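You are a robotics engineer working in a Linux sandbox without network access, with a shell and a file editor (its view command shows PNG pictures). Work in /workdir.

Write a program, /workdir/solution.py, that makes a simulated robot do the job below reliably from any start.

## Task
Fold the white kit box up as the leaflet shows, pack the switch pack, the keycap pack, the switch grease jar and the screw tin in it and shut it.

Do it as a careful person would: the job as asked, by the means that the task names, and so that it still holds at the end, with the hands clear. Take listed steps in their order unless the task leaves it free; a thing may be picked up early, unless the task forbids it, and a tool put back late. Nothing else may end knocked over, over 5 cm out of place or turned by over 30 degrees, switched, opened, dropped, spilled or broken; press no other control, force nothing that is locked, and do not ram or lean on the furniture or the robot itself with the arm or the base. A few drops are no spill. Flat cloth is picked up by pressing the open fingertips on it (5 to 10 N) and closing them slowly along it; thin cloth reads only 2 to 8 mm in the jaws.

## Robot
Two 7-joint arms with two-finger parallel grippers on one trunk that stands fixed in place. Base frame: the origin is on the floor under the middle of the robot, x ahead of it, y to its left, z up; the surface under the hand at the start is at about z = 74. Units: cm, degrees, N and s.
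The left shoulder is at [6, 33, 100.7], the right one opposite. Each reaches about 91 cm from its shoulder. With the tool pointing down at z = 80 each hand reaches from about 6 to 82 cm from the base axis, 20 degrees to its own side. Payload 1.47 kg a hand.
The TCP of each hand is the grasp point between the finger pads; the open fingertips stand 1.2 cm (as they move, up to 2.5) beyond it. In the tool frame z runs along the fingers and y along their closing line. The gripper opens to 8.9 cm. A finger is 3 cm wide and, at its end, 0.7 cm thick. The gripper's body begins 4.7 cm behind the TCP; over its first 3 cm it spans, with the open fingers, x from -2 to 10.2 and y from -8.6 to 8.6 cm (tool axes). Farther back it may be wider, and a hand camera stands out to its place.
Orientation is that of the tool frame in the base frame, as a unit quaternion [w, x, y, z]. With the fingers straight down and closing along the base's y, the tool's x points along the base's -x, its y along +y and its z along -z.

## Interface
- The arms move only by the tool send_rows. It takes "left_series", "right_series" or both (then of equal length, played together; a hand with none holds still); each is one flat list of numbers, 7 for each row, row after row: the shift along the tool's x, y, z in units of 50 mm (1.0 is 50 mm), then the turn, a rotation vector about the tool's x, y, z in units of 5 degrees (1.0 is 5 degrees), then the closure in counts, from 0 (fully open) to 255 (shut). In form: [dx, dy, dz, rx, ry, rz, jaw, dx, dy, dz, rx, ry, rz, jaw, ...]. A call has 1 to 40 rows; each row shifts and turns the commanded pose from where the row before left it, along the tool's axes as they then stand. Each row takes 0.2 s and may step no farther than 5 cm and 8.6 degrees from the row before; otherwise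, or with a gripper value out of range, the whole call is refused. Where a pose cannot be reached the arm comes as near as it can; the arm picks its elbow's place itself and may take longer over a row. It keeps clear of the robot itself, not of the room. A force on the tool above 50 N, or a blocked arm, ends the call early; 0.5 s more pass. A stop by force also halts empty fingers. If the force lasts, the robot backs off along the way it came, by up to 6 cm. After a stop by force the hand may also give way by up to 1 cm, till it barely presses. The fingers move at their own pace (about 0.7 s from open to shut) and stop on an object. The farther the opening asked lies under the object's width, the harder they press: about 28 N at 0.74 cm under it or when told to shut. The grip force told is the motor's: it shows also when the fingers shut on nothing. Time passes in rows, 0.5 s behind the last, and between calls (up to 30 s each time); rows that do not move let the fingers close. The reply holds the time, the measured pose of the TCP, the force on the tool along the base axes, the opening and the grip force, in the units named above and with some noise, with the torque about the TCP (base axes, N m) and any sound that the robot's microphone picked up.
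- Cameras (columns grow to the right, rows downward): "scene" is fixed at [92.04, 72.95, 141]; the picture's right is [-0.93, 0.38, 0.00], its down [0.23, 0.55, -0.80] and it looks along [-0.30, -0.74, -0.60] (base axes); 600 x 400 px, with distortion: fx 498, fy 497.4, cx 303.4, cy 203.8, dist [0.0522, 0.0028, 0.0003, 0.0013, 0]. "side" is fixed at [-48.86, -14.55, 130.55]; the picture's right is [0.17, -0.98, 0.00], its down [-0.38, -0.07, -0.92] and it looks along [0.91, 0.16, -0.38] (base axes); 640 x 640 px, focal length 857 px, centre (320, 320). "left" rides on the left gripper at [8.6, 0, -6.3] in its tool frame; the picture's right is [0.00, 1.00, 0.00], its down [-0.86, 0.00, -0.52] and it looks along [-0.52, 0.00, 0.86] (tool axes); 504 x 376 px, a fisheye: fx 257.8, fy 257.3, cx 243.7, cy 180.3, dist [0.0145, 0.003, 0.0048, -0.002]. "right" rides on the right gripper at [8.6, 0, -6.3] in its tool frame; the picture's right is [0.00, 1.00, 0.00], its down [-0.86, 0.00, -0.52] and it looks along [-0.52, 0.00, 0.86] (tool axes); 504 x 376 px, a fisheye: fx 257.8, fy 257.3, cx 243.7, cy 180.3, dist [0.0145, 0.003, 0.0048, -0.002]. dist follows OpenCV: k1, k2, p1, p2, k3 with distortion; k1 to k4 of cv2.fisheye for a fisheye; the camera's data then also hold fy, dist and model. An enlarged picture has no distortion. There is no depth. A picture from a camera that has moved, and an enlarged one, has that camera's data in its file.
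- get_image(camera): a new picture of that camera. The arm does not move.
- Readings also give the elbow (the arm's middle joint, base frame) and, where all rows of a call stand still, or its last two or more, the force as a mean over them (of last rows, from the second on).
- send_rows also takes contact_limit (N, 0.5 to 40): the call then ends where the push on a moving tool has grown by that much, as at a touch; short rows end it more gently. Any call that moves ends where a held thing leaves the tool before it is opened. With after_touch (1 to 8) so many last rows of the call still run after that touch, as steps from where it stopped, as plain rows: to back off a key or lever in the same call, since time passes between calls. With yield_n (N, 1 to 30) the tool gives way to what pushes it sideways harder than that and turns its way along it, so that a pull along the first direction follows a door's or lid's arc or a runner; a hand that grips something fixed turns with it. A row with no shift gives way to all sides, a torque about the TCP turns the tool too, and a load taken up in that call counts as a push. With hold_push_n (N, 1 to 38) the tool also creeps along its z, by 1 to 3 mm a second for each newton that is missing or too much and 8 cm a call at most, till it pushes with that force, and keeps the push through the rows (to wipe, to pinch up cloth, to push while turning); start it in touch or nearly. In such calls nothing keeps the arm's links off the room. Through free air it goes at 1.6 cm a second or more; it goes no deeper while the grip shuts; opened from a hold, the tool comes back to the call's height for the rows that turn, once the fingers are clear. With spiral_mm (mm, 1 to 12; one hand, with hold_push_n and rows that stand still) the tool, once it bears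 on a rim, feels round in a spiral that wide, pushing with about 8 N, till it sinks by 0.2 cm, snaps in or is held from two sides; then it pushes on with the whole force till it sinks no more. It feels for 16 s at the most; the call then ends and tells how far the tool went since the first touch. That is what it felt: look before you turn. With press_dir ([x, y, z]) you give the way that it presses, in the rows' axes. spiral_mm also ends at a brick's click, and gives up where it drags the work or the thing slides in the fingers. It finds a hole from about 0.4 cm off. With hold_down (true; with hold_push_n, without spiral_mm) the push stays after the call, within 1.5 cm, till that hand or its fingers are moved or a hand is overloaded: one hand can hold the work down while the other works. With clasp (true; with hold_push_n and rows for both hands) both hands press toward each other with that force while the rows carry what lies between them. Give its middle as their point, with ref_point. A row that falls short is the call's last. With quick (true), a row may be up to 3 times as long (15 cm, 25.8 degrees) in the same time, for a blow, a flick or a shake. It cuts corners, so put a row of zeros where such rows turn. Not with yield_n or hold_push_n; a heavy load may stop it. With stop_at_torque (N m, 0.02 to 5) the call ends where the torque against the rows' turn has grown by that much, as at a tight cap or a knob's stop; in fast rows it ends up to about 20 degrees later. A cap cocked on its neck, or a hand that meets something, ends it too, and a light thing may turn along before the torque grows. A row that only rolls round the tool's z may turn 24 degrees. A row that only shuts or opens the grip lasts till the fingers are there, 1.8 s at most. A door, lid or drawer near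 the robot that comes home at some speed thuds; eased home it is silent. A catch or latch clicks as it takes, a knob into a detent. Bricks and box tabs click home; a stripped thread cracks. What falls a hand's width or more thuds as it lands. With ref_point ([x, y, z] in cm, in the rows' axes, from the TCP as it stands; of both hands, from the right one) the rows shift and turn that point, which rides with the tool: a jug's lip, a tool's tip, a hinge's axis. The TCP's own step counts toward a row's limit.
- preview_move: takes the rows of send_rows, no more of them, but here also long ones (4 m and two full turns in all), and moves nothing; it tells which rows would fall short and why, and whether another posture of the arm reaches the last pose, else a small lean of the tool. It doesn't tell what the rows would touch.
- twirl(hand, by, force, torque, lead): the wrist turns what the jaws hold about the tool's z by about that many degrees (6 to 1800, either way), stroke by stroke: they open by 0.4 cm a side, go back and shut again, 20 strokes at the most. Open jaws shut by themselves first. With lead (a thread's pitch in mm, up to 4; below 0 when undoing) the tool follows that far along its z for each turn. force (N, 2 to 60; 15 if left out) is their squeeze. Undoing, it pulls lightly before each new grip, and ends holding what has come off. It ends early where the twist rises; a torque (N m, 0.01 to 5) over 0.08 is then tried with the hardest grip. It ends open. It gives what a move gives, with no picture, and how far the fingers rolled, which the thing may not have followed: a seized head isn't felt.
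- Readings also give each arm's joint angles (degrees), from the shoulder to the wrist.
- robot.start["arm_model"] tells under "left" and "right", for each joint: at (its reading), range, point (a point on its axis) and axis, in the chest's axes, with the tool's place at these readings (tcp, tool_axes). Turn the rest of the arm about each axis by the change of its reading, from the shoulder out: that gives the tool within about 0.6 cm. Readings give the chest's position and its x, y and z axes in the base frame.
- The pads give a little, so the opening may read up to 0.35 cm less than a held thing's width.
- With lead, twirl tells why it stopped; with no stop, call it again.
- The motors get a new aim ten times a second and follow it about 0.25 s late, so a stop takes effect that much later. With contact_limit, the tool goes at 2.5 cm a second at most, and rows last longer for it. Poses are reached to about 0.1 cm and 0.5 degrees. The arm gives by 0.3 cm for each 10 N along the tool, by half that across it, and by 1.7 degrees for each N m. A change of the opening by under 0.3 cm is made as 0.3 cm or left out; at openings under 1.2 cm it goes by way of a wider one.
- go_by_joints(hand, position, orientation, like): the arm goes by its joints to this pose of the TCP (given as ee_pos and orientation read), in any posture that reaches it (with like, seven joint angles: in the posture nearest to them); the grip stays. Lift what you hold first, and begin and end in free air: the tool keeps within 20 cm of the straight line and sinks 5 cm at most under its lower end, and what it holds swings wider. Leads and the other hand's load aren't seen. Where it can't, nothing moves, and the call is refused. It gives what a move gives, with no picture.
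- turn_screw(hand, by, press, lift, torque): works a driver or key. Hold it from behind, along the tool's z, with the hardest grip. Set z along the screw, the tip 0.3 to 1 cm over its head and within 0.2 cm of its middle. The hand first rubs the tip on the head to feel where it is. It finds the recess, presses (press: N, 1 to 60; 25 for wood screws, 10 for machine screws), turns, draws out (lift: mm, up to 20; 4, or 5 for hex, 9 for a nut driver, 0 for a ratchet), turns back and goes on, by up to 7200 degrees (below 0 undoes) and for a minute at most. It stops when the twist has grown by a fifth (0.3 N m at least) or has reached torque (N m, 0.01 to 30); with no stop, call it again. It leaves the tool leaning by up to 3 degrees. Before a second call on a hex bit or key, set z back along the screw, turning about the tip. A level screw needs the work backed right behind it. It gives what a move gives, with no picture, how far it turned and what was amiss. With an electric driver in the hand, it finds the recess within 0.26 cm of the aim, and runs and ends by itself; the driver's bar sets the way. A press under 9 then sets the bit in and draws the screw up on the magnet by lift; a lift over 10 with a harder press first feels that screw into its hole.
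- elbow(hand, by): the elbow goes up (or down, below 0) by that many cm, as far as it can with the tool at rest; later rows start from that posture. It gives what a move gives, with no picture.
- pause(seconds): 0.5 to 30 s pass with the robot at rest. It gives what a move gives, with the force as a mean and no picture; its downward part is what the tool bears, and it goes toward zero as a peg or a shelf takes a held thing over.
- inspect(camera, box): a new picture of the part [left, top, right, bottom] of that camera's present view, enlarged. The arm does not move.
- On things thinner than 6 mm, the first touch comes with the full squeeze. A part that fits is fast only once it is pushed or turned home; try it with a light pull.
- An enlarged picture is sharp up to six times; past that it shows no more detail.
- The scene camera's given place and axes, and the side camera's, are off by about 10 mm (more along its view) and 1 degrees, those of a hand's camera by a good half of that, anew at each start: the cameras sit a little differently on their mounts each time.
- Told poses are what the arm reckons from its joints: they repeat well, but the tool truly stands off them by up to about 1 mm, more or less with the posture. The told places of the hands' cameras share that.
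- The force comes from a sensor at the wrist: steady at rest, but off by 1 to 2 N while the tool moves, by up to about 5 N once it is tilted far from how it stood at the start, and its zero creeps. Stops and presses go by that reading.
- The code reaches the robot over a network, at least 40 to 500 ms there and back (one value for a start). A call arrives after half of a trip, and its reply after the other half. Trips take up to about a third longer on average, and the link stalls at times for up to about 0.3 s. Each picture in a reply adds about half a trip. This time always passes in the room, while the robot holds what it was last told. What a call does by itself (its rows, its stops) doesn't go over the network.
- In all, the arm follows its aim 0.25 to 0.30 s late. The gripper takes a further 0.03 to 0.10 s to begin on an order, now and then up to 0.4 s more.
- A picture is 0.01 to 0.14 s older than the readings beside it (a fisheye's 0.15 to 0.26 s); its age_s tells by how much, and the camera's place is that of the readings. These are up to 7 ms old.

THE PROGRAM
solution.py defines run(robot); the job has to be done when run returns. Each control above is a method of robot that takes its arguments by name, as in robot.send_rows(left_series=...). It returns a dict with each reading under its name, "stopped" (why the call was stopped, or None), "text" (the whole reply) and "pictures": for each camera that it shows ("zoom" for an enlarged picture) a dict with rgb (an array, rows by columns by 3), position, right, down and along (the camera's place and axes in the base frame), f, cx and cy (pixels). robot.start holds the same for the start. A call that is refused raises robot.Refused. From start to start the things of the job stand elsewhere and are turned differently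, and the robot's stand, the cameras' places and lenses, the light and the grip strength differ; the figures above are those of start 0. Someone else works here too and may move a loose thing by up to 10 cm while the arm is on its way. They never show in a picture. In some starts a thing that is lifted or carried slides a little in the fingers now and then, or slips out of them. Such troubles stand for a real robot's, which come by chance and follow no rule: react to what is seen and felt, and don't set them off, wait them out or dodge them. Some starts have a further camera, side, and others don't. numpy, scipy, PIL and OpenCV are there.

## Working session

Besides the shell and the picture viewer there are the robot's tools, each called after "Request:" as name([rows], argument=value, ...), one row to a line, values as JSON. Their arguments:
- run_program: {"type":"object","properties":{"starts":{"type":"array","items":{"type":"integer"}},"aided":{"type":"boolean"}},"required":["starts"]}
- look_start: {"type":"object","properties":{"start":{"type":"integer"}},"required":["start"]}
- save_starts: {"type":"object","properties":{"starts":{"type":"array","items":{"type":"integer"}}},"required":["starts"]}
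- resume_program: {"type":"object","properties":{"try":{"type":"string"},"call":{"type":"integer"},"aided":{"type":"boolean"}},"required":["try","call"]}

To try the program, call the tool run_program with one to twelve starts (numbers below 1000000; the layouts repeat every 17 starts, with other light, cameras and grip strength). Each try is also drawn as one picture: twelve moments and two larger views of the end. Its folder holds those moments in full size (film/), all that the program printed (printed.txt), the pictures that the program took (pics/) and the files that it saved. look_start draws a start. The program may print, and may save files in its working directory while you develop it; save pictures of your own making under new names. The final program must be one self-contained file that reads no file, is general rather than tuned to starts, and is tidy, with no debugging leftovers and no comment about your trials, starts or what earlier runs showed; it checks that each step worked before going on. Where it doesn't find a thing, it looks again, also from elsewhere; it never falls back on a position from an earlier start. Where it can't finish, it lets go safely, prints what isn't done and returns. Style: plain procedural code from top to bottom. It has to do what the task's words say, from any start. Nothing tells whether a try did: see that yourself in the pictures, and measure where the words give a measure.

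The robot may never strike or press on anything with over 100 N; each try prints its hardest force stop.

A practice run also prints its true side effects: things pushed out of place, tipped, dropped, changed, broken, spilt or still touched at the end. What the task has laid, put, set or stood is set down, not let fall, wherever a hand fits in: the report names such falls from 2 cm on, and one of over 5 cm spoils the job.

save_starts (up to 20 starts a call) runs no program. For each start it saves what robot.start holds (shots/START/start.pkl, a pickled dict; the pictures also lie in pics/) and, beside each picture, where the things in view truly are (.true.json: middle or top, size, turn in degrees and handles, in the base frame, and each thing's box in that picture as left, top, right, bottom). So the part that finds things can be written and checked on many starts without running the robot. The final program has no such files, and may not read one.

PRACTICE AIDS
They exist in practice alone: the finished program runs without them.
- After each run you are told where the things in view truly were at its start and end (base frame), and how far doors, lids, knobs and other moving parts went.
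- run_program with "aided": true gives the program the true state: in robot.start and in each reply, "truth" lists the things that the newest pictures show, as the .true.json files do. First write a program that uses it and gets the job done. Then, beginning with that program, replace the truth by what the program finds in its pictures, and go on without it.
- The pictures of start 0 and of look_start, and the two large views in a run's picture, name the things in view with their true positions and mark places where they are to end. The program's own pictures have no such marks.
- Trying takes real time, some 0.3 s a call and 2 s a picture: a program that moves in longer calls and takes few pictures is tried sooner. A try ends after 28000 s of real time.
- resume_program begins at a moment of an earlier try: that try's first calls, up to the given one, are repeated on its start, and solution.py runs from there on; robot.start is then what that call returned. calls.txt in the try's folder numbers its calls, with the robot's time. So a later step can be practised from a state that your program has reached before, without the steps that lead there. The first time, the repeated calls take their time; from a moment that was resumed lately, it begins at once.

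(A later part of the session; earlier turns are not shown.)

```bash
cd /workdir && sed -n 1,470p solution.py
```

```text
"""Fold the white kit box, pack the four things in it and shut it.

Places are given in the box's frame, in cm: the origin lies on the table under the middle of the
base, U points to the box's right, V back toward the lid and UP up.
"""
import re
from types import SimpleNamespace

import cv2
import numpy as np
from scipy.ndimage import gaussian_filter1d
from scipy.optimize import least_squares
from scipy.spatial import cKDTree
from scipy.spatial.transform import Rotation

U, V, UP = np.eye(3)
TABLE_Z = 74.0
CARD = 0.3                  # thickness of the card
WALL = 5.05                 # height of the folded walls
OPEN = 8.89                 # widest opening of the jaws
TIP = 2.43                  # the shut fingertips stand this far beyond the TCP
FINGER = 1.5                # half the width of a finger

S = SimpleNamespace()       # the robot, its last reply and all that is known of the scene


class Stuck(Exception):
    """A step could not be done."""


# ---------------------------------------------------------------------------------- geometry

def sin(degrees):
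    return np.sin(np.radians(degrees))


def cos(degrees):
    return np.cos(np.radians(degrees))


def unit(vector):
    return np.asarray(vector, float) / np.linalg.norm(vector)


def turn(axis, degrees):
    return Rotation.from_rotvec(np.radians(degrees) * unit(axis)).as_matrix()


def span(first, last, step):
    """Values from first to last, both included, at most step apart."""
    return np.linspace(first, last, int(np.ceil(abs(last - first) / step)) + 1)


def placed(points, where):
    """Points of a thing that stands on the table at where = (x, y, yaw), in the base frame."""
    return np.asarray(points, float) @ turn(UP, where[2]).T + (where[0], where[1], TABLE_Z)


def local(points, where):
    """The inverse of placed."""
    return (np.asarray(points, float) - (where[0], where[1], TABLE_Z)) @ turn(UP, where[2])


def leaning(toward, degrees):
    """The way the fingers point when the hand leans over toward a side."""
    return -unit(toward) * sin(degrees) - UP * cos(degrees)


def spoke(out, degrees):
    """The direction of a panel that pointed out when flat, once it is folded up by degrees."""
    return out * cos(degrees) + UP * sin(degrees)


def swung(points, hinge, out, degrees):
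    """Where points of such a panel get to."""
    return hinge + (points - hinge) @ turn(np.cross(out, UP), degrees).T


def apart(first, second):
    """How far two places (x, y, yaw) of the box differ, in cm at its far parts."""
    return np.linalg.norm(placed([20 * V, -15 * V], first) - placed([20 * V, -15 * V], second), axis=1).max()


def pose(point, along, camera, at=(0, 0, TIP), where=None):
    """The TCP's pose that puts the tool's point at on a point of the box, or of a thing at where."""
    where = S.box if where is None else where
    z = unit(along)
    x = unit(camera - z * (z @ camera))
    axes = turn(UP, where[2]) @ np.column_stack([x, np.cross(z, x), z])
    return placed(point, where) - axes @ at, axes


def distance(first, second):
    """How far two poses differ, in cm at a point near the tool."""
    return np.linalg.norm(first[0] - second[0]) + 10 * np.linalg.norm(first[1] - second[1])


def tip_length(width):
    """How far the fingertips stand beyond the TCP at an opening."""
    return np.sqrt(5.5 ** 2 - (3.55 - (OPEN - width) / 2) ** 2) - 3.0


# ---------------------------------------------------------------------------------- the arms

def measured(hand):
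    w, x, y, z = S.reply[hand + "_orientation"]
    return np.array(S.reply[hand + "_ee_pos"], float), Rotation.from_quat([x, y, z, w]).as_matrix()


def tip(hand, at=(0, 0, TIP)):
    position, axes = measured(hand)
    return local(position + axes @ at, S.box)


def force(hand):
    return np.array(S.reply[hand + "_ft_force"]) @ turn(UP, S.box[2])


def opening(hand):
    return S.reply[hand + "_grip_width"]


def shoulder(hand):
    return S.chest + S.arms[hand]["point"][0]


def forward(hand, joints):
    """The TCP's position and axes at these joint angles, and the Jacobian there."""
    arm = S.arms[hand]
    axes, shift, points, spins = np.eye(3), S.chest, [], []
    for point, axis, at, angle in zip(arm["point"], arm["axis"], arm["at"], joints):
        points.append(axes @ point + shift)
        spins.append(axes @ axis)
        axes = axes @ turn(axis, angle - at)
        shift = points[-1] - axes @ point
    position = axes @ arm["tcp"] + shift
    jacobian = np.hstack([np.cross(spins, position - np.array(points)), spins]).T
    return position, axes @ np.transpose(arm["tool_axes"]), jacobian


def give(hand):
    """The matrix of how far the tool gives under a force, in cm per N along the base axes."""
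    jacobian = forward(hand, S.reply[hand + "_joint angles"])[2][:3]
    return jacobian @ jacobian.T / 80000 + 0.0175 * np.eye(3)


def loaded(hand, goal, load):
    """The pose to command so that the tool stays at goal while load pushes on it."""
    return (goal[0] - S.give[hand] @ turn(UP, S.box[2]) @ load, *goal[1:])


def reaches(hand, goal):
    """Whether the wrist can get to where this pose needs it, with the arm still a little bent."""
    along = goal[1][:, 2]
    arm = goal[0] - 24.7 * along - shoulder(hand)
    return np.hypot(np.linalg.norm(np.cross(arm, along)) - 7.6, arm @ along) < 63


def in_reach(hand, point, along, camera, where=None):
    """The fingers' direction along, tipped toward the shoulder by as little as reaching a point needs."""
    toward = local(shoulder(hand), S.box if where is None else where) - point
    for degrees in range(0, 46, 3):
        tipped = turn(np.cross(UP, toward), degrees) @ along
        if reaches(hand, pose(point, tipped, camera, where=where)):
            return tipped
    raise Stuck(f"a place is out of the {hand} hand's reach")


def move(hand, poses, step=4.0, degrees=8.0, holding=False, **options):
    """Goes through poses (position, axes[, opening]); returns why it was stopped, or ''."""
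    position, axes = S.aim[hand]
    width, rows = S.width[hand], []
    for goal in poses:
        width = goal[2] if len(goal) > 2 else width
        spin = Rotation.from_matrix(axes.T @ goal[1]).as_rotvec()
        count = max(np.linalg.norm(goal[0] - position) / step, np.degrees(np.linalg.norm(spin)) / degrees)
        for part in np.linspace(0, 1, max(1, int(np.ceil(count - 1e-6))) + 1)[1:]:
            rows.append((position + (goal[0] - position) * part,
                         axes @ Rotation.from_rotvec(spin * part).as_matrix(), width))
        position, axes = goal[:2]
    for first in range(0, len(rows), 40):
        series = []
        for position, axes, width in rows[first:first + 40]:
            before, frame = S.aim[hand]
            spin = Rotation.from_matrix(frame.T @ axes).as_rotvec(degrees=True)
            closure = np.clip(round(255 * (1 - width / OPEN)), 0, 255)
            series += [*((position - before) @ frame / 5), *(spin / 5), closure]
            S.aim[hand], S.width[hand] = (position, axes), width
        S.reply = S.robot.send_rows(**{hand + "_series": [float(n) for n in series]}, **options)
        S.clicks += sum(line.count("click") for line in S.reply["text"].splitlines() if line.startswith("heard"))
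        why = S.reply["stopped"] or ("out of reach" if "out of reach" in S.reply["text"] else "")
        if why:
            S.aim[hand] = measured(hand)
            if "passed its limit" in why or "blocked" in why:
                raise Stuck(f"the {hand} hand ran into something")
            if why == "out of reach" or ("left the tool" in why and not holding):
                row = first + int(re.search(r"row (\d+)", S.reply["stopped"] or S.reply["text"])[1]) - 1
                if why != "out of reach":
                    return move(hand, rows[row:], step, degrees, **options)
                if distance(S.aim[hand], rows[row]) < 1.5:
                    return move(hand, rows[row + 1:], step, degrees, holding, **options)
            if "left the tool" in why:
                print(f"What the {hand} hand held slipped out of its fingers.")
            return why
    return ""


def shift(hand, by, **options):
    position, axes = S.aim[hand]
    return move(hand, [(position + turn(UP, S.box[2]) @ by, axes)], **options)


def jaws(hand, width):
    if width != S.width[hand]:
        move(hand, [(*S.aim[hand], width)])


def route(hand, start, goal):
    """Poses from start to goal, rolling the way round that keeps the last joint in its range."""
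    swing = Rotation.align_vectors([goal[1][:, 2]], [start[1][:, 2]])[0]
    roll = Rotation.from_matrix((swing.as_matrix() @ start[1]).T @ goal[1]).as_rotvec(degrees=True)[2]
    ways = []
    for angle in (roll, roll - np.copysign(360, roll)):
        count = max(abs(angle) / 7.5, np.linalg.norm(goal[0] - start[0]) / 4, swing.magnitude() / 0.1)
        poses = [(start[0] + (goal[0] - start[0]) * part,
                  Rotation.from_rotvec(swing.as_rotvec() * part).as_matrix() @ start[1] @ turn(UP, angle * part))
                 for part in np.linspace(0, 1, int(count * 1.15) + 2)[1:]]
        joints = np.array(S.reply[hand + "_joint angles"], float)
        for position, axes in poses + poses[-1:]:
            now, frame, jacobian = forward(hand, joints)
            jacobian[3:] *= 20
            error = np.r_[position - now, 20 * Rotation.from_matrix(axes @ frame.T).as_rotvec()]
            joints += np.degrees(jacobian.T @ np.linalg.solve(jacobian @ jacobian.T + 4 * np.eye(6), error))
        ways.append((abs(joints[6]), poses))
        if abs(joints[6]) < 160:
            break
    return min(ways, key=lambda way: way[0])[1]


def unfold_arm(hand, goal):
    """Goes by the joints to a pose high in free air, in the plain posture with the elbow up."""
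    ahead, camera = (np.degrees(np.arctan2(y, x)) for x, y, _ in (goal[0] - shoulder(hand), goal[1][:, 0]))
    side = 1 if hand == "left" else -1
    like = [-side * ahead, 10, 0, 120, 0, 50, side * ((camera - ahead + 180) % 360 - 180)]
    quaternion = np.roll(Rotation.from_matrix(goal[1]).as_quat(), 1)
    try:
        S.reply = S.robot.go_by_joints(hand=hand, position=goal[0].tolist(), orientation=quaternion.tolist(),
                                       like=[float(angle) for angle in like])
    except S.robot.Refused:
        pass
    S.aim[hand] = measured(hand)


def travel(hand, goal, height=12, **options):
    """Rises to a height over the table, goes across and comes down on a pose in free air."""
    for again in (False, True):
        start, above = [(np.r_[position[:2], max(position[2], TABLE_Z + height)], axes)
                        for position, axes in (S.aim[hand], goal[:2])]
        down = [(np.r_[goal[0][:2], z], goal[1]) for z in span(above[0][2], goal[0][2], 2.5)]
        why = move(hand, [start, start] + route(hand, start, above) + down + [goal[:2]], 4.9, 8.5, **options)
        if "left the tool" in why:
            return why
        S.aim[hand] = measured(hand)
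        wound_up = abs(S.reply[hand + "_joint angles"][2]) > 30
        if not why and (again or not wound_up):
            if distance(S.aim[hand], goal) > 0.15:
                move(hand, [goal[:2]])
            S.give[hand] = give(hand)
            return ""
        if again or why not in ("", "out of reach"):
            raise Stuck(f"the {hand} hand could not get to its place ({why})")
        high = (np.r_[S.aim[hand][0][:2], max(S.aim[hand][0][2], TABLE_Z + 22)], S.aim[hand][1])
        move(hand, [high])
        unfold_arm(hand, S.aim[hand])


def touch(hand, depth, limit=2.5, **options):
    """Lowers the hand till it touches something, slowly where that is due at depth; tells whether it did."""
    position, axes = S.aim[hand]
    steps = [*span(0, max(0, depth - 0.7), 0.45)[1:], *span(max(0, depth - 0.55), depth + 0.8, 0.16)]
    return bool(move(hand, [(position - UP * step, axes) for step in steps], contact_limit=limit, **options))


def bear_down(hand, newtons):
    """Presses straight down and keeps pressing while the other hand works."""
    way = -unit(give(hand) @ UP)
    move(hand, [S.aim[hand]] * 5, hold_push_n=float(newtons * -way[2]), hold_down=True,
         press_dir=[float(n) for n in way @ S.aim[hand][1]])
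    S.give[hand] = give(hand)
    S.aim[hand] = loaded(hand, measured(hand), UP * (force(hand) @ UP))


def lift_off(hand, height=2):
    """Takes the load off the tool the way it was put on, then raises it."""
    position, axes = measured(hand)
    move(hand, [(position, axes), (position + UP * height, axes)], step=1)
    S.aim[hand] = measured(hand)


def wake(robot):
    S.robot, S.reply = robot, robot.start
    S.arms, S.chest = robot.start["arm_model"], np.array(robot.start["chest position"], float)
    S.aim = {hand: measured(hand) for hand in ("left", "right")}
    S.give = {hand: give(hand) for hand in S.aim}
    S.width = {hand: OPEN for hand in S.aim}
    S.mount = {hand: np.zeros(6) for hand in S.aim}
    S.box, S.table, S.depth, S.clicks = np.zeros(3), np.zeros(3), np.inf, 0


# ---------------------------------------------------------------------------------- seeing

def tint(picture):
    """A camera's colour cast: the colour of the brightest parts of its picture, which are white card."""
    rgb = cv2.blur(picture["rgb"], (5, 5)).reshape(-1, 3)
    return np.median(rgb[rgb.min(axis=1) >= np.percentile(rgb.min(axis=1), 93)], axis=0)


def photograph(hand):
    move(hand, [S.aim[hand]])
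    picture = S.robot.get_image(camera=hand)["pictures"][hand]
    return dict(picture, hand=hand, rgb=np.float32(picture["rgb"] * (200 / S.tint[hand])))


def eye(picture):
    """Where a hand's camera truly stood, and its axes."""
    axes = np.column_stack([picture["right"], picture["down"], picture["along"]])
    mount = S.mount[picture["hand"]]
    return picture["position"] + axes @ mount[:3], axes @ Rotation.from_rotvec(mount[3:], degrees=True).as_matrix()


def colours(picture, points):
    """What a picture shows at an array of points in the base frame; black outside it."""
    position, axes = eye(picture)
    x, y, z = np.moveaxis((points - position) @ axes, -1, 0)
    off_axis = np.hypot(x, y) + 1e-9
    angle = np.minimum(np.arctan2(off_axis, z), 1.4)
    scale = angle * np.polyval([*picture["dist"][::-1], 1], angle ** 2) / off_axis
    columns, rows = picture["cx"] + picture["f"] * x * scale, picture["cy"] + picture["fy"] * y * scale
    return cv2.remap(picture["rgb"], columns.astype("f4"), rows.astype("f4"), cv2.INTER_LINEAR)


def green(rgb):
    """Which of these colours are the table's."""
    return rgb[..., 1] > 1.15 * rgb[..., 0] + 4


def brown(rgb):
    """How much these colours are like the card's cut edge."""
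    return (rgb[..., 0] - rgb[..., 2]) / (rgb.mean(axis=-1) + 20)


def grid(middle, radius, cell):
    """A square of points on the table; rows go along y and columns along x."""
    x, y = np.meshgrid(*2 * [np.arange(-radius, radius + cell / 2, cell)])
    return np.dstack([middle[0] + x, middle[1] + y, np.full(x.shape, TABLE_Z)])


def border(corners, height, sides=(1, -1), cut=False, step=0.7):
    """Points (u, v, height, outward normal, cut) along an edge of the box's right half, or its mirror image.

    A cut edge shows as a brown line; any other as the place where card ends and table begins.
    """
    rows = []
    for first, last in zip(np.array(corners), np.array(corners[1:])):
        du, dv = last - first
        for part in span(0, 1, step / np.hypot(du, dv))[1:-1]:
            rows.append([*(first + (last - first) * part), height, *unit([dv, -du, 0]), cut])
    return np.vstack([np.array(rows) * (side, 1, 1, side, 1, 1, 1) for side in sides])


def blank_outline():
    """The edges of the flat blank, by the part that they belong to."""
    side = [(10.5, -11.87), (13.85, -11.87), (14.78, -9.8), (14.78, -6), (15, -6),
            (15, 5.9), (14.78, 5.9), (14.78, 9.4), (13.75, 11.36), (12.5, 11.36)]
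    wing = [(11.43, 12.35), (12.45, 13.55), (13.72, 15.85), (13.72, 20), (10, 21.47)]
    return {"front": border([(9.6, -16.3), (9.9, -11.9)], CARD),
            "right side": border(side, CARD, [1]), "left side": border(side, CARD, [-1]),
            "right wing": border(wing, CARD, [1]), "left wing": border(wing, CARD, [-1]),
            "flap": border([(9.2, 22.3), (8.1, 26.2), (0, 26.2)], CARD)}


def search_box(picture, radius, yaws):
    """The place near the last known one where the box's outline best matches the picture."""
    outline = np.vstack(list(S.outline.values()))
    cells = grid(S.box, radius + 30, 0.5)
    lines = cv2.dilate(np.float32(brown(cv2.blur(picture["rgb"], (3, 3))) > 0.1), np.ones((5, 5)))
    layers = []
    for height, cut in np.unique(outline[:, [2, 6]], axis=0):
        shown = (colours(dict(picture, rgb=lines), cells + UP * height) if cut
                 else green(colours(picture, cells)) | green(colours(picture, cells + UP * height)))
        layers.append((np.float32(shown), outline[(outline[:, 2] == height) & (outline[:, 6] == cut)], cut))
    found = []
    for yaw in yaws:
        score = 0
        for shown, edge, cut in layers:
            kernel = np.zeros((121, 121), "f4")
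            for weight, out in ((1, 0 if cut else 0.8), (-1, -0.8)):
                spots = np.rint((edge[:, :3] + out * edge[:, 3:6]) @ turn(UP, yaw).T * 2).astype(int) + 60
                np.add.at(kernel, (spots[:, 1], spots[:, 0]), weight)
            score = score + cv2.matchTemplate(shown, kernel, cv2.TM_CCORR)
        _, best, _, (column, row) = cv2.minMaxLoc(cv2.GaussianBlur(score, (3, 3), 0))
        found.append((best, *cells[row + 60, column + 60, :2], yaw))
    return np.array(max(found)[1:])


def sightings(picture, reach):
    """Rays (camera axes) to the edges that show within reach of the outline, with its points and normals."""
    outline = np.vstack(list(S.outline.values()))
    points, normals, cut = outline[:, :3], outline[:, 3:6], outline[:, 6] > 0
    position, axes = eye(picture)
    points[~cut & (np.sum((local(position, S.box) - points) * normals, axis=1) > 0), 2] = 0
    offsets = np.arange(-reach - 0.48, reach + 0.5, 0.04)
    lines = placed(points[:, None] + offsets[:, None] * normals[:, None], S.box)
    rgb, index = colours(picture, lines), np.arange(len(points))
    signal = np.where(cut[:, None], brown(gaussian_filter1d(rgb, 2.5, axis=1)),
                      gaussian_filter1d(rgb[..., 1] - rgb[..., 0], 3, axis=1, order=1))
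    step = np.argmax(signal[:, 12:-12], axis=1) + 12
    inside, outside = rgb[index, step - 11], rgb[index, step + 11]
    beside = np.maximum(0, np.maximum(brown(inside), brown(outside)))
    good = np.where(cut, (signal[index, step] > beside + 0.055) & (inside[:, 0] > 45),
                    green(outside) & ~green(inside) & (inside[:, 0] > outside[:, 0]))
    return ((lines[index, step] - position) @ axes)[good], points[good], normals[good]


def misses(picture, rays, points, normals):
    """How far the sightings lie outside the outline."""
    position, axes = eye(picture)
    rays = rays @ axes.T
    hits = position + rays * ((TABLE_Z + points[:, 2] - position[2]) / rays[:, 2])[:, None]
    return np.sum((local(hits, S.box) - points) * normals, axis=1)


def fit_box(pictures, hand=None):
    """Fits the box's place, and the mount of that hand's camera, to pictures.

    Returns for each picture how many sightings bear the fit out, across the box and along it.
    """
    def errors(values):
        S.box = values[:3]
        if hand:
            S.mount[hand] = values[3:]
        return np.concatenate([(values[:3] - before) * 0.05, values[3:] * 0.05]
                              + [misses(picture, *sights) for picture, sights in zip(pictures, seen)])

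    before = S.box
    for reach in (1.6, 1.6, 0.9, 0.5, 0.4) if hand else (0.9, 0.5, 0.4):
        seen = [sightings(picture, reach) for picture in pictures]
        guess = np.r_[S.box, S.mount[hand] if hand else []]
        errors(least_squares(errors, guess, loss="cauchy", f_scale=reach / 4).x)
    return np.array([np.sum(sights[2][abs(misses(picture, *sights)) < 0.15, :2] ** 2, axis=0)
                     for picture, sights in zip(pictures, seen)])


def fold_angle(picture, edge_at, angles):
    """The angle at which a panel's brown cut edge, with the points edge_at(angle), shows; 0 if at none."""
    rgb = colours(picture, placed([edge_at(angle) for angle in angles], S.box))
    shown = gaussian_filter1d(np.median(cv2.dilate(brown(rgb), np.ones((3, 1))), axis=1), 1.5)
    return angles[shown.argmax()] if shown.max() > max(0.055, np.percentile(shown, 70) + 0.07) else 0


def survey_table(pictures):
    """Finds the table's frame (from its front right corner), its depth and the spots that things take up."""
    cells = grid(S.box, 60, 0.5)
    spots = local(cells, S.box)
    blank = np.zeros(cells.shape[:2], "u1")
    corners = (placed(np.vstack(list(S.outline.values()))[:, :3], S.box) - cells[0, 0])[:, :2] * 2
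    cv2.fillConvexPoly(blank, cv2.convexHull(np.rint(corners).astype("i4")), 1)
    blank = cv2.dilate(blank, np.ones((5, 5)))
    bare = np.any([green(colours(picture, cells)) for picture in pictures], axis=0)
    bare = cv2.morphologyEx(np.uint8(bare & (np.linalg.norm(spots, axis=2) < 60)), cv2.MORPH_OPEN, np.ones((3, 3)))
```

```bash
cd /workdir && sed -n 471,930p solution.py
```

```text
    patches = cv2.connectedComponents(bare | blank)[1]
    top = (bare > 0) & (patches == patches[120, 120])
    yaw = S.box[2] + (cv2.minAreaRect(spots[top][:, :2].astype("f4"))[2] + 45) % 90 - 45
    u, v, _ = local(cells[top], (0, 0, yaw)).T
    S.table = np.r_[placed((u.max(), v.min(), 0), (0, 0, yaw))[:2], yaw]
    S.depth = v.max() - v.min()
    taken = cv2.morphologyEx(1 - (bare | blank), cv2.MORPH_OPEN, np.ones((4, 4))) > 0
    taken = local(cells[taken], S.table)
    S.taken = taken[(taken[:, 0] < -2) & (taken[:, 1] > 1.5) & (taken[:, 1] < S.depth - 2), :2]


def work_place():
    """Where the blank is best folded: its front strip over the table's edge, clear of things, in reach."""
    crowd, by_wall = cKDTree(S.taken), cKDTree(S.taken[S.taken[:, 1] > S.depth - 15])
    camera = np.array([(-27, 17, 0), (-27, 20, 0)])     # passes over low things, but not over what leans on the wall
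    hands = [(-18, -6, 0), (-18, 0, 0), (-18, 6, 0), (-17, 18, 0), (-25, 18, 0), (-25, 21, 0), (-19, 24, 0)]
    swept = np.vstack([*(edge[::4, :3] for edge in blank_outline().values()), hands])
    borne = np.array([(16.5, 15, 0), (16.5, 20, 0), (-17, -2, 0), (0, 38.2, 0), (-10, -8, 0), (6, -7, 0)])
    u, v = (values.ravel() for values in np.meshgrid(np.arange(-32, -12, 0.5), np.arange(4, 16, 0.5)))
    middles = np.column_stack([u, v, 0 * u])[:, None]
    found = []
    for yaw in range(-46, 47, 2):
        axes = turn(UP, yaw).T
        spots = middles + borne @ axes
        off = np.maximum(0, np.max([spots[..., 0], -spots[..., 1], spots[..., 1] - S.depth], axis=0))
        strip = np.maximum(0, (middles + np.array([-2, -13, 0]) @ axes)[:, 0, 1])
        gaps = np.hstack([things.query((middles + points @ axes)[..., :2], distance_upper_bound=2)[0]
                          for things, points in ((crowd, swept), (by_wall, camera))])
        cost = 30 * (off.sum(axis=1) + strip) + 10 * np.maximum(0, 2 - gaps).sum(axis=1)
        for hand, best, wrist in (("left", (-6, -55, 0), (-2, -26, 0)), ("right", (42, -12, 0), (17, 5, 0))):
            ways = (middles + np.array([best, wrist]) @ axes - local(shoulder(hand), S.table))[..., :2]
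            misfit, room = np.linalg.norm(ways, axis=2).T
            cost += misfit + 4 * np.maximum(0, 24 - room)
        found.append((cost.min(), *placed(middles[cost.argmin(), 0], S.table)[:2], S.table[2] + yaw))
    return np.array(min(found)[1:])


# ---------------------------------------------------------------------------------- keeping track of the box

def other(hand):
    return "left" if hand == "right" else "right"


def hover(hand, point, camera, where=None):
    """Brings a hand over a point, upright as far as its reach allows, and clear of the wall behind the table."""
    position, axes = pose(point, in_reach(hand, point, -UP, np.array(camera), where), np.array(camera), where=where)
    position -= turn(UP, S.table[2]) @ V * max(0, local(position, S.table)[1] - (S.depth - 11))
    if np.linalg.norm(position - S.aim[hand][0]) > 1:
        travel(hand, (position, axes), point[2] + TIP)


def look(hand, point, camera, where=None):
    hover(hand, point, camera, where)
    return photograph(hand)


def calibrate(hand, pictures, *views):
    """Finds how a hand's camera sits on its mount from these pictures and further views.

    Returns all the pictures, or nothing if they don't agree.
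    """
    pictures = pictures + [look(hand, *view) for view in views]
    support = fit_box(pictures, hand)
    return pictures if support[:3].min() > 4 and support.sum(axis=1).min() > 12 else []


def discover_box():
    """Finds the flat blank with the right hand's camera, which is calibrated on it, and surveys the table."""
    middle = np.r_[(S.aim["left"][0] + S.aim["right"][0])[:2] / 2, 0]
    position, axes = S.aim["right"]
    for offset in ((0, 0, 0), (12, 0, 0), (0, -15, 0), (12, 0, 8)):
        if any(offset):
            travel("right", (position + offset, axes))
        pictures = [photograph("right")]
        fits = []
        for quarter in range(0, 360, 90):
            S.box, S.mount["right"] = middle, np.zeros(6)
            S.box = search_box(pictures[0], 35, range(quarter - 180, quarter - 90, 3))
            fits.append((fit_box(pictures, "right").sum(), S.box, S.mount["right"]))
        support, S.box, S.mount["right"] = max(fits, key=lambda fit: fit[0])
        views = support > 60 and calibrate("right", [], ((-1, 4, 19), -U), ((0, 9, 19), V), ((7, 6, 17), U))
        if views:
            survey_table(pictures + views)
            views = calibrate("right", views, S.lookout["right"])
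        if views:
            survey_table(pictures + views)
            return
    raise Stuck("the box was not found")


def calibrate_left():
    """Calibrates the left hand's camera on the box and gives that hand its lookout."""
    for _ in range(3):
        before = S.box
        S.lookout["left"] = (np.array([-14, -4, 17]), (-1, -1, 0))
        if calibrate("left", [], ((-2, 14, 17), V), ((-7, 8, 17), -U), ((-2, 6, 17), -V), S.lookout["left"]):
            return
        del S.lookout["left"]
        S.box, S.mount["left"] = before, np.zeros(6)
        find_box()
    raise Stuck("the left hand's pictures of the box do not agree")


def find_box():
    """Looks from the hands' lookouts where the box is now, searching if it has been moved; returns the last picture."""
    last = S.box
    for rise in (0, 6, 12):
        pictures = [look(hand, point + UP * rise, camera, last) for hand, (point, camera) in S.lookout.items()]
        for picture in [None] + pictures:
            S.box = last
            if picture:
                S.box = search_box(picture, 12 + rise, last[2] + np.arange(-30, 31, 3))
            support = fit_box(pictures)
            if support[-1].min() > 12 or support.sum(axis=0).min() > 8 and support.sum(axis=1).min() > 5:
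                return pictures[-1]
        S.box = last
    raise Stuck("the box was lost from sight")


def in_place(hand):
    """Whether a hand's camera shows the box where it was last found."""
    expected = S.box
    still = fit_box([photograph(hand)]).sum() > 5 and apart(S.box, expected) < 1.2
    S.box = expected
    return still


def hold(hand, spot, along, camera, newtons, at=(0, 0, TIP)):
    """Pins the box down at a spot, and checks with the other hand's camera that it is still in place."""
    for _ in range(4):
        find_box()
        hover(other(hand), *S.lookout[other(hand)])
        jaws(hand, 0)
        travel(hand, pose((*spot[:2], 8), in_reach(hand, spot + 2 * UP, along, camera), camera, at))
        if touch(hand, 7.7 - spot[2]) and tip(hand, at)[2] < spot[2] + 1.5:
            bear_down(hand, newtons)
            if in_place(other(hand)):
                return
        lift_off(hand, 8)
    raise Stuck("the box could not be held down")


def let_go(hand):
    """Takes the working hand out of the way, then ends this hand's hold."""
    hover(other(hand), *S.lookout[other(hand)])
    lift_off(hand)


def withdraw(hand):
    """Lets go of what the jaws pinch and takes the hand up, out of the box."""
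    if opening(hand) > 0.1:
        jaws(hand, min(OPEN, opening(hand) + 2))
    lift_off(hand, max(1, 12 - tip(hand)[2]))


def while_held(grip, *jobs):
    """Does jobs (function, hand, panel, ...) with the box held down; after a failure the hold is renewed."""
    held = False
    for job, hand, name, *settings in jobs:
        for tries in range(4):
            if not held:
                hold(other(hand), *grip)
            try:
                held = job(hand, name, tries, *settings)
            except Stuck as trouble:
                held = False
                print(f"At the {name}: {trouble}.")
                withdraw(hand)
            if held:
                break
            print(f"The {name} does not stand as it should yet.")
            let_go(other(hand))
            if name.startswith("left"):
                clear_way()
        else:
            raise Stuck(f"the {name} did not stay as it was folded")
    let_go(other(hand))


def bring_box():
    """Slides the box by its right side to the work place, unless it is there."""
    def grip(up, where):
        return pose(SIDE + up * UP, -UP, V, where=where)

    for _ in range(4):
        find_box()
        if apart(S.box, S.work) < 2:
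            return
        jaws("right", 4)
        travel("right", grip(7, S.box))
        if not move("right", [grip(2.4, S.box)], step=0.5, contact_limit=4):
            jaws("right", 0)
            if 0.12 < opening("right") < 0.7:
                move("right", [grip(2.4, S.work)] * 2, step=0.8, degrees=2, holding=True)
                position, axes = measured("right")
                yaw = np.degrees(np.arctan2(-axes[0, 0], axes[1, 0]))
                S.box = np.r_[(position - grip(2.4, (0, 0, yaw))[0])[:2], yaw]
        jaws("right", 4.5)
        shift("right", 8 * UP, step=2)
        hover("right", *S.lookout["right"])
        jaws("right", 0)
    raise Stuck("the box could not be brought to the table's edge")


# ---------------------------------------------------------------------------------- folding

SIDE = np.array([10.15, 0, CARD / 2])
WING = np.array([9.71, 17.7, CARD / 2])
BACK = np.array([0, 6.15, CARD / 2])


def panel(hinge, out, length, half, moment, most, rest, slack):
    """A panel: the middle of its hinge, the way it points, its length and half the width of its free edge,
    the moment (N cm) that bends it, how far it is bent, the angle at which it is to rest and how much less will do."""
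    return SimpleNamespace(**locals())


MIRROR = np.array([-1, 1, 1])
PANELS = {"right side": panel(SIDE, U, 4.85, 5, 16, 140, 83, 3),
          "left side": panel(SIDE * MIRROR, -U, 4.85, 5, 16, 140, 83, 3),
          "right wing": panel(WING, U, 3.69, 1.7, 14, 143, 85, 4),
          "left wing": panel(WING * MIRROR, -U, 3.69, 1.7, 14, 143, 85, 4),
          "flap": panel(np.array([0, 22.27, CARD / 2]), V, 3.93, 7, 24, 120, 72, 8)}


def free_edge(name, degrees):
    """Points along a panel's free edge, when it is folded up by degrees."""
    part = PANELS[name]
    length = part.length + (0.3 if "wing" in name else 0)
    along = np.linspace(-part.half, part.half, 15)[:, None] * np.cross(part.out, UP)
    return part.hinge + length * spoke(part.out, degrees) + along


def slant(hand, point):
    """How far a hand is to lean inward at a point: close to its shoulder the upright arm moves jerkily."""
    return np.clip(2.2 * (36.5 - np.linalg.norm((local(shoulder(hand), S.box) - point)[:2])), 0, 24)


def blade(hand, part, out, up, load=(0, 0, 0), short=0.0):
    """The pose with the shut fingers' inner edge, short of their tips, at out and up from a panel's hinge."""
    point = np.r_[(part.hinge + part.out * out)[:2], up]
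    along = leaning(-part.out, slant(hand, point))
    return loaded(hand, pose(point, along, part.out, (-FINGER, 0, TIP - short)), load)


def come_down(hand, goal, height):
    """Takes the fingers down to a pose beside a panel, unless something lies in their way."""
    position, axes = goal
    travel(hand, (position + 8 * UP, axes), height)
    if (in_the_way(photograph(hand)) or move(hand, [(position + 2.2 * UP, axes)], step=2.5)
            or move(hand, [goal], step=0.5, contact_limit=4)):
        raise Stuck("something lies in the fingers' way")
    S.give[hand] = give(hand)


def prise(hand, part, extra):
    """Presses the fingers against a flat panel's edge and lifts it by friction; tells whether it came."""
    out, length = part.out, part.length
    lift = part.moment / length
    push = 5.5 + 1.4 * lift + extra

    def at():
        point = tip(hand, (-FINGER, 0, TIP))
        return (point - part.hinge) @ out, point[2]

    come_down(hand, blade(hand, part, length + 0.7, 0.9), 19)
    if not touch(hand, 0.9, 3):
        return False
    move(hand, [blade(hand, part, length + 0.7, at()[1] - 0.03, 3 * UP)] * 2)
    floor = at()[1]
    move(hand, [blade(hand, part, length - 0.05, floor, 3 * out + 3 * UP)]
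         + [blade(hand, part, length - 0.1, floor, push * out + 3 * UP)] * 2, step=0.09)
    edge, radius, lean = at()[0], length - 0.1, slant(hand, part.hinge + length * out)
    move(hand, [blade(hand, part, edge + radius * (cos(a) - 1) + 0.1 * sin(a) - CARD * sin(min(a, lean)),
                      floor + radius * sin(a) + 0.1 * (1 - cos(a)),
                      push * spoke(out, a) + lift * min(1, a / 15) * spoke(out, a - 90))
                for a in (0, 2, 4, 6, 8, 10, 13, *range(16, 53, 4))], step=0.5)
    came = force(hand) @ spoke(out, 52) > 3
    move(hand, [blade(hand, part, edge - length * (1 - cos(52)) + 1.1, length * sin(52) - 0.3),
                blade(hand, part, edge + 0.7, length * sin(22))], step=1)
    return came


def overbend(hand, part):
    """Sweeps a panel that already stands off the table far over, holds it till the crease sets and lets it go."""
    out, length, most = part.out, part.length, part.most
    drop = length * sin(22) - 0.4
    lowest = length * sin(62) - drop

    def over(a):
        radius = min(length - 0.9, lowest + (a - 90) / 40)
        return blade(hand, part, radius * cos(a) + 0.15 * sin(a), 0.15 + radius * sin(a) - 0.15 * cos(a),
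                     spoke(out, a - 90) * part.moment / radius)

    move(hand, [blade(hand, part, length + 0.9, 0.4)], step=1.5)
    move(hand, [blade(hand, part, length * cos(a) + 0.15 * sin(a), length * sin(a),
                      out * 1.6 * part.moment / length, drop) for a in range(22, 63, 5)]
         + [over(a) for a in (*span(90, most, 5), most)], step=0.6)
    S.reply = S.robot.pause(seconds=7)
    move(hand, [over(a) for a in span(most, 95, 10)] + [blade(hand, part, length * cos(75) + 1, lowest)], step=1.5)


def crease(hand, name, tries):
    """Folds a panel up; tells whether it rests at its angle."""
    part = PANELS[name]
    jaws(hand, 0)
    if name not in S.outline:
        come_down(hand, blade(hand, part, part.length + 0.9, 0.9), 19)
    if name not in S.outline or prise(hand, part, tries):
        S.outline.pop(name, None)
        overbend(hand, part)
    position, axes = S.aim[hand]
    move(hand, [(np.r_[position[:2], TABLE_Z + 10], axes), blade(hand, part, tries % 2 * 2, 12)])
    S.angle[name] = fold_angle(photograph(hand), lambda a: free_edge(name, a), range(121))
    if S.angle[name] > 55:
        part.most = min(143 if "side" in name else 165, part.most + 1.6 * (part.rest - S.angle[name]))
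    elif S.angle[name] > 15:
        S.outline.pop(name, None)
    return S.angle[name] >= part.rest - part.slack


def fold_ear(hand, name, tries, first=-15, most=134, least=55):
    """Sweeps an ear inward from first to most degrees; tells whether it rests at more than least."""
    side, end = name.split()[0] + " side", 1 if "back" in name else -1
    part = PANELS[side]
    out, hinge = part.out, part.hinge + 5.83 * end * V
    camera = U if hand == "right" else -U
    along = in_reach(hand, hinge + 3.5 * out + 5 * end * V + UP, -UP, camera)

    def push(a, aside=None, clear=0.0):
        # Up to square the finger slides outward, which keeps the ear's foot from catching in the base's crease.
        aside = np.interp(a, [10, 50, 100, 120], [1.5, -0.7, 0.3, -1.4]) if aside is None else aside
        ear, face = end * V * cos(a) - out * sin(a), out * cos(a) + end * V * sin(a)
        corner = aside * out + end * V * np.interp(a, [-15, 10], [-1, 1])
        return pose(hinge + 4 * ear + (CARD / 2 + clear) * face + corner + 1.2 * UP, along, camera)

    def top_edge(a):
        flat = hinge + 4.63 * out + np.linspace(1, 3.4, 15)[:, None] * end * V
        return swung(swung(flat, hinge, end * V, a), part.hinge, out, S.angle[side])

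    most += 2 * tries
    come_down(hand, push(first, clear=1.8), 12)
    if move(hand, [push(a) for a in span(first, most, 7)] + [push(most)] * 2, step=0.8, contact_limit=6):
        shift(hand, 1.2 * out, step=0.3)
        move(hand, [push(a) for a in span(105, most, 7)] + [push(most)] * 2, step=0.8, contact_limit=6)
    move(hand, [push(a, np.interp(a, [85, 110], [-1.2, -1.6])) for a in span(most, 50, 10)], step=1.5)
    shift(hand, 6 * UP, step=3)
    position, axes = push(65, 1.2)
    move(hand, [(position + 11 * UP, axes)])
    picture = photograph(hand)
    S.angle[side] = fold_angle(picture, lambda a: free_edge(side, a), range(55, 100)) or S.angle[side]
    return fold_angle(picture, top_edge, range(0, 121, 2)) > least


def press_ear(hand, name, tries):
    """Bends a back ear so far over that it stays square to its side; tells whether it does."""
    if not fold_ear(hand, name, tries, 60, 170, 80):
        return False
    S.outline[name] = border([(10, 5.68), (6.8, 5.68)], WALL - 0.25, [1 if hand == "right" else -1], True, 0.25)
    return True


def roll_front_wall():
    """Rolls the front strip up over the ears and down inside, ending in a pinch; tells whether the strip came."""
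    root = np.array([-2, -6.16, CARD / 2])

    def finger(point, lean, aside, short=0.0, width=0.0, load=(0, 0, 0)):
        at = (0, width / 2 + aside, tip_length(width) - short)
        return loaded("left", (*pose(point, leaning(-V, lean), -U, at), width), load)

    def on_strip(wall, inner, distance):
        top = inner - np.interp(inner - wall, [0, 20, 65, 180], [0, 10, 13, 90])
        return (root + 4.78 * spoke(-V, wall) + 0.69 * spoke(-V, top) + distance * spoke(-V, inner)
                + CARD / 2 * spoke(-V, inner - 90))

    def lean(a):
        return np.interp(a, [0, 50, 100, 140, 170, 200], [8, 17, 17, -8, -8, 0])

    def at_edge(a, length, load=(0, 0, 0)):
        return finger(root + length * spoke(-V, a) + CARD / 2 * spoke(-V, a - 90), lean(a), 0.65,
                      np.interp(a, [5, 30], [0.45, 0.8]), load=load)

    travel("left", at_edge(0, 10.9))
    move("left", [at_edge(0, 9.6)], step=0.15, contact_limit=2.5)
    length = 10.05 - (S.aim["left"][0] - at_edge(0, 10.05)[0]) @ turn(UP, S.box[2]) @ V
    poses = [at_edge(a, np.interp(a, [15, 50], [length, 10.05]),
                     np.interp(a, [15, 35], [4.5, 2]) * spoke(-V, a) + 2.5 * min(1, a / 10) * spoke(-V, a - 90))
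             for a in (0, 0, 2, 4, 7, 10, 13, 16, *range(20, 51, 5))]
    for a in range(65, 181, 5):
        load = (np.interp(a, [60, 100, 130], [2.5, 1.5, 0]) * spoke(-V, a - 90)
                + np.interp(a, [60, 100, 120, 180], [1, 5, 8, 6.5]) * UP)
        poses.append(finger(on_strip(min(80, a - 19), a, np.interp(a, [60, 80], [3.8, 3.6])), lean(a),
                            np.interp(a, [100, 180], [0.6, 0.3]), np.interp(a, [100, 180], [0.2, 0]), load=load))
    move("left", poses + poses[-1:] * 2, step=1)
    if force("left")[2] < 2.5:
        return False
    move("left", [finger(on_strip(80, 180, 3.6 - 0.3 * width / 4.6), lean(180), 0.3, 0, width, 6.5 * UP)
                  for width in [*np.linspace(0.9, 4.6, 9), 4.6, 4.6]], step=1)
    for angles in (range(185, 201, 5), range(205, 216, 5), range(220, 241, 5), range(245, 261, 5)):
        poses = []
        for a in angles:
            wall, aside = np.interp(a, [195, 225], [80, 90]), np.interp(a, [180, 200], [0.3, 0])
            point = on_strip(wall, a, 3.6)
            outside = root[1] - 4.78 * cos(wall) - np.interp(a, [190, 205], [0.55, 0.15])
            poses.append(finger(point, lean(a), aside, 0, min(4.6, point[1] - outside - aside),
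                                np.interp(a, [180, 230, 260], [6.5, 4, 0]) * UP))
        move("left", poses, step=1)
    move("left", [finger(np.array([-2, -5.82, 1.4]), 0, 0)] * 4)
    return True


def lock_front_wall():
    """Pinches the wall low down, rocks it closed and pushes its tabs home; tells whether both clicked."""
    def pinch(height, width, newtons, rock=0):
        return loaded("left", pose((-2, -6.31, height), leaning(U, rock), -U, (0, -width / 2, TIP)), newtons * UP)

    S.give["left"] = give("left")
    if opening("left") > 1.1:
        wide = max(2.5, opening("left") + 0.6)
        move("left", [(*pinch(tip("left")[2], wide, 0), wide)] * 3 + [pinch(1.3, wide, 8)] * 3, step=0.5)
        move("left", [(*pinch(tip("left")[2], 1, 3), 0)] * 5)
    height = tip("left")[2]
    for rock in (8, -8) * 5:
        if S.clicks < 2 and opening("left") > 1:
            move("left", [pinch(height, opening("left") - 0.2, 6 * (opening("left") - 1.3), rock)] * 2, degrees=4)
    for newtons in (0, 15, 28, 36, 42, 46, 50):
        if S.clicks < 2 and 0.8 < opening("left") < 1.1 and force("left")[2] < 43:
            move("left", [pinch(height, opening("left"), newtons)] * 3)
    move("left", [pinch(height, opening("left"), 0)] * 2)
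    return S.clicks >= 2


def fold_front_wall(hand, name, tries):
    """Tells whether the double wall stands with both tabs in their slots."""
    S.clicks = 0
    locked = roll_front_wall() and opening(hand) < 2.7 and any(lock_front_wall() for _ in range(3))
    withdraw(hand)
    jaws(hand, 0)
    if locked:
        S.outline["front"] = border([(0, -6.31), (10.35, -6.31), (10.35, 5.9)], WALL)
        S.outline["rim"] = border([(10.2, -5.8), (10.2, 5.4)], WALL - 0.1, cut=True)
        S.angle["right side"] = S.angle["left side"] = 89
    return locked


def flap_edge(wall, lid):
    """Points along the flap's free edge, with the back wall and the lid at these angles to the table."""
    return swung(swung(free_edge("flap", S.angle["flap"]), BACK + 4.83 * V, V, lid - wall), BACK, V, wall)


def raise_lid(hand, name, tries):
    """Creases the back wall by swinging the lid up by its right wing; tells whether it rests half open."""
    wing = S.angle["right wing"]
    tilt = turn(V, 90 - wing)

    def grip(angle, back=0.0):
        lid = turn(U, angle + np.interp(angle, [46, 95], [0, -20]))
        along = lid @ tilt @ leaning(V, 28)
        point = BACK + 4.75 * spoke(V, angle) + lid @ ((9.71, 6.32, 0) + 1.35 * spoke(U, wing))
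        return pose(point - along * back, along, lid @ tilt @ V)
```

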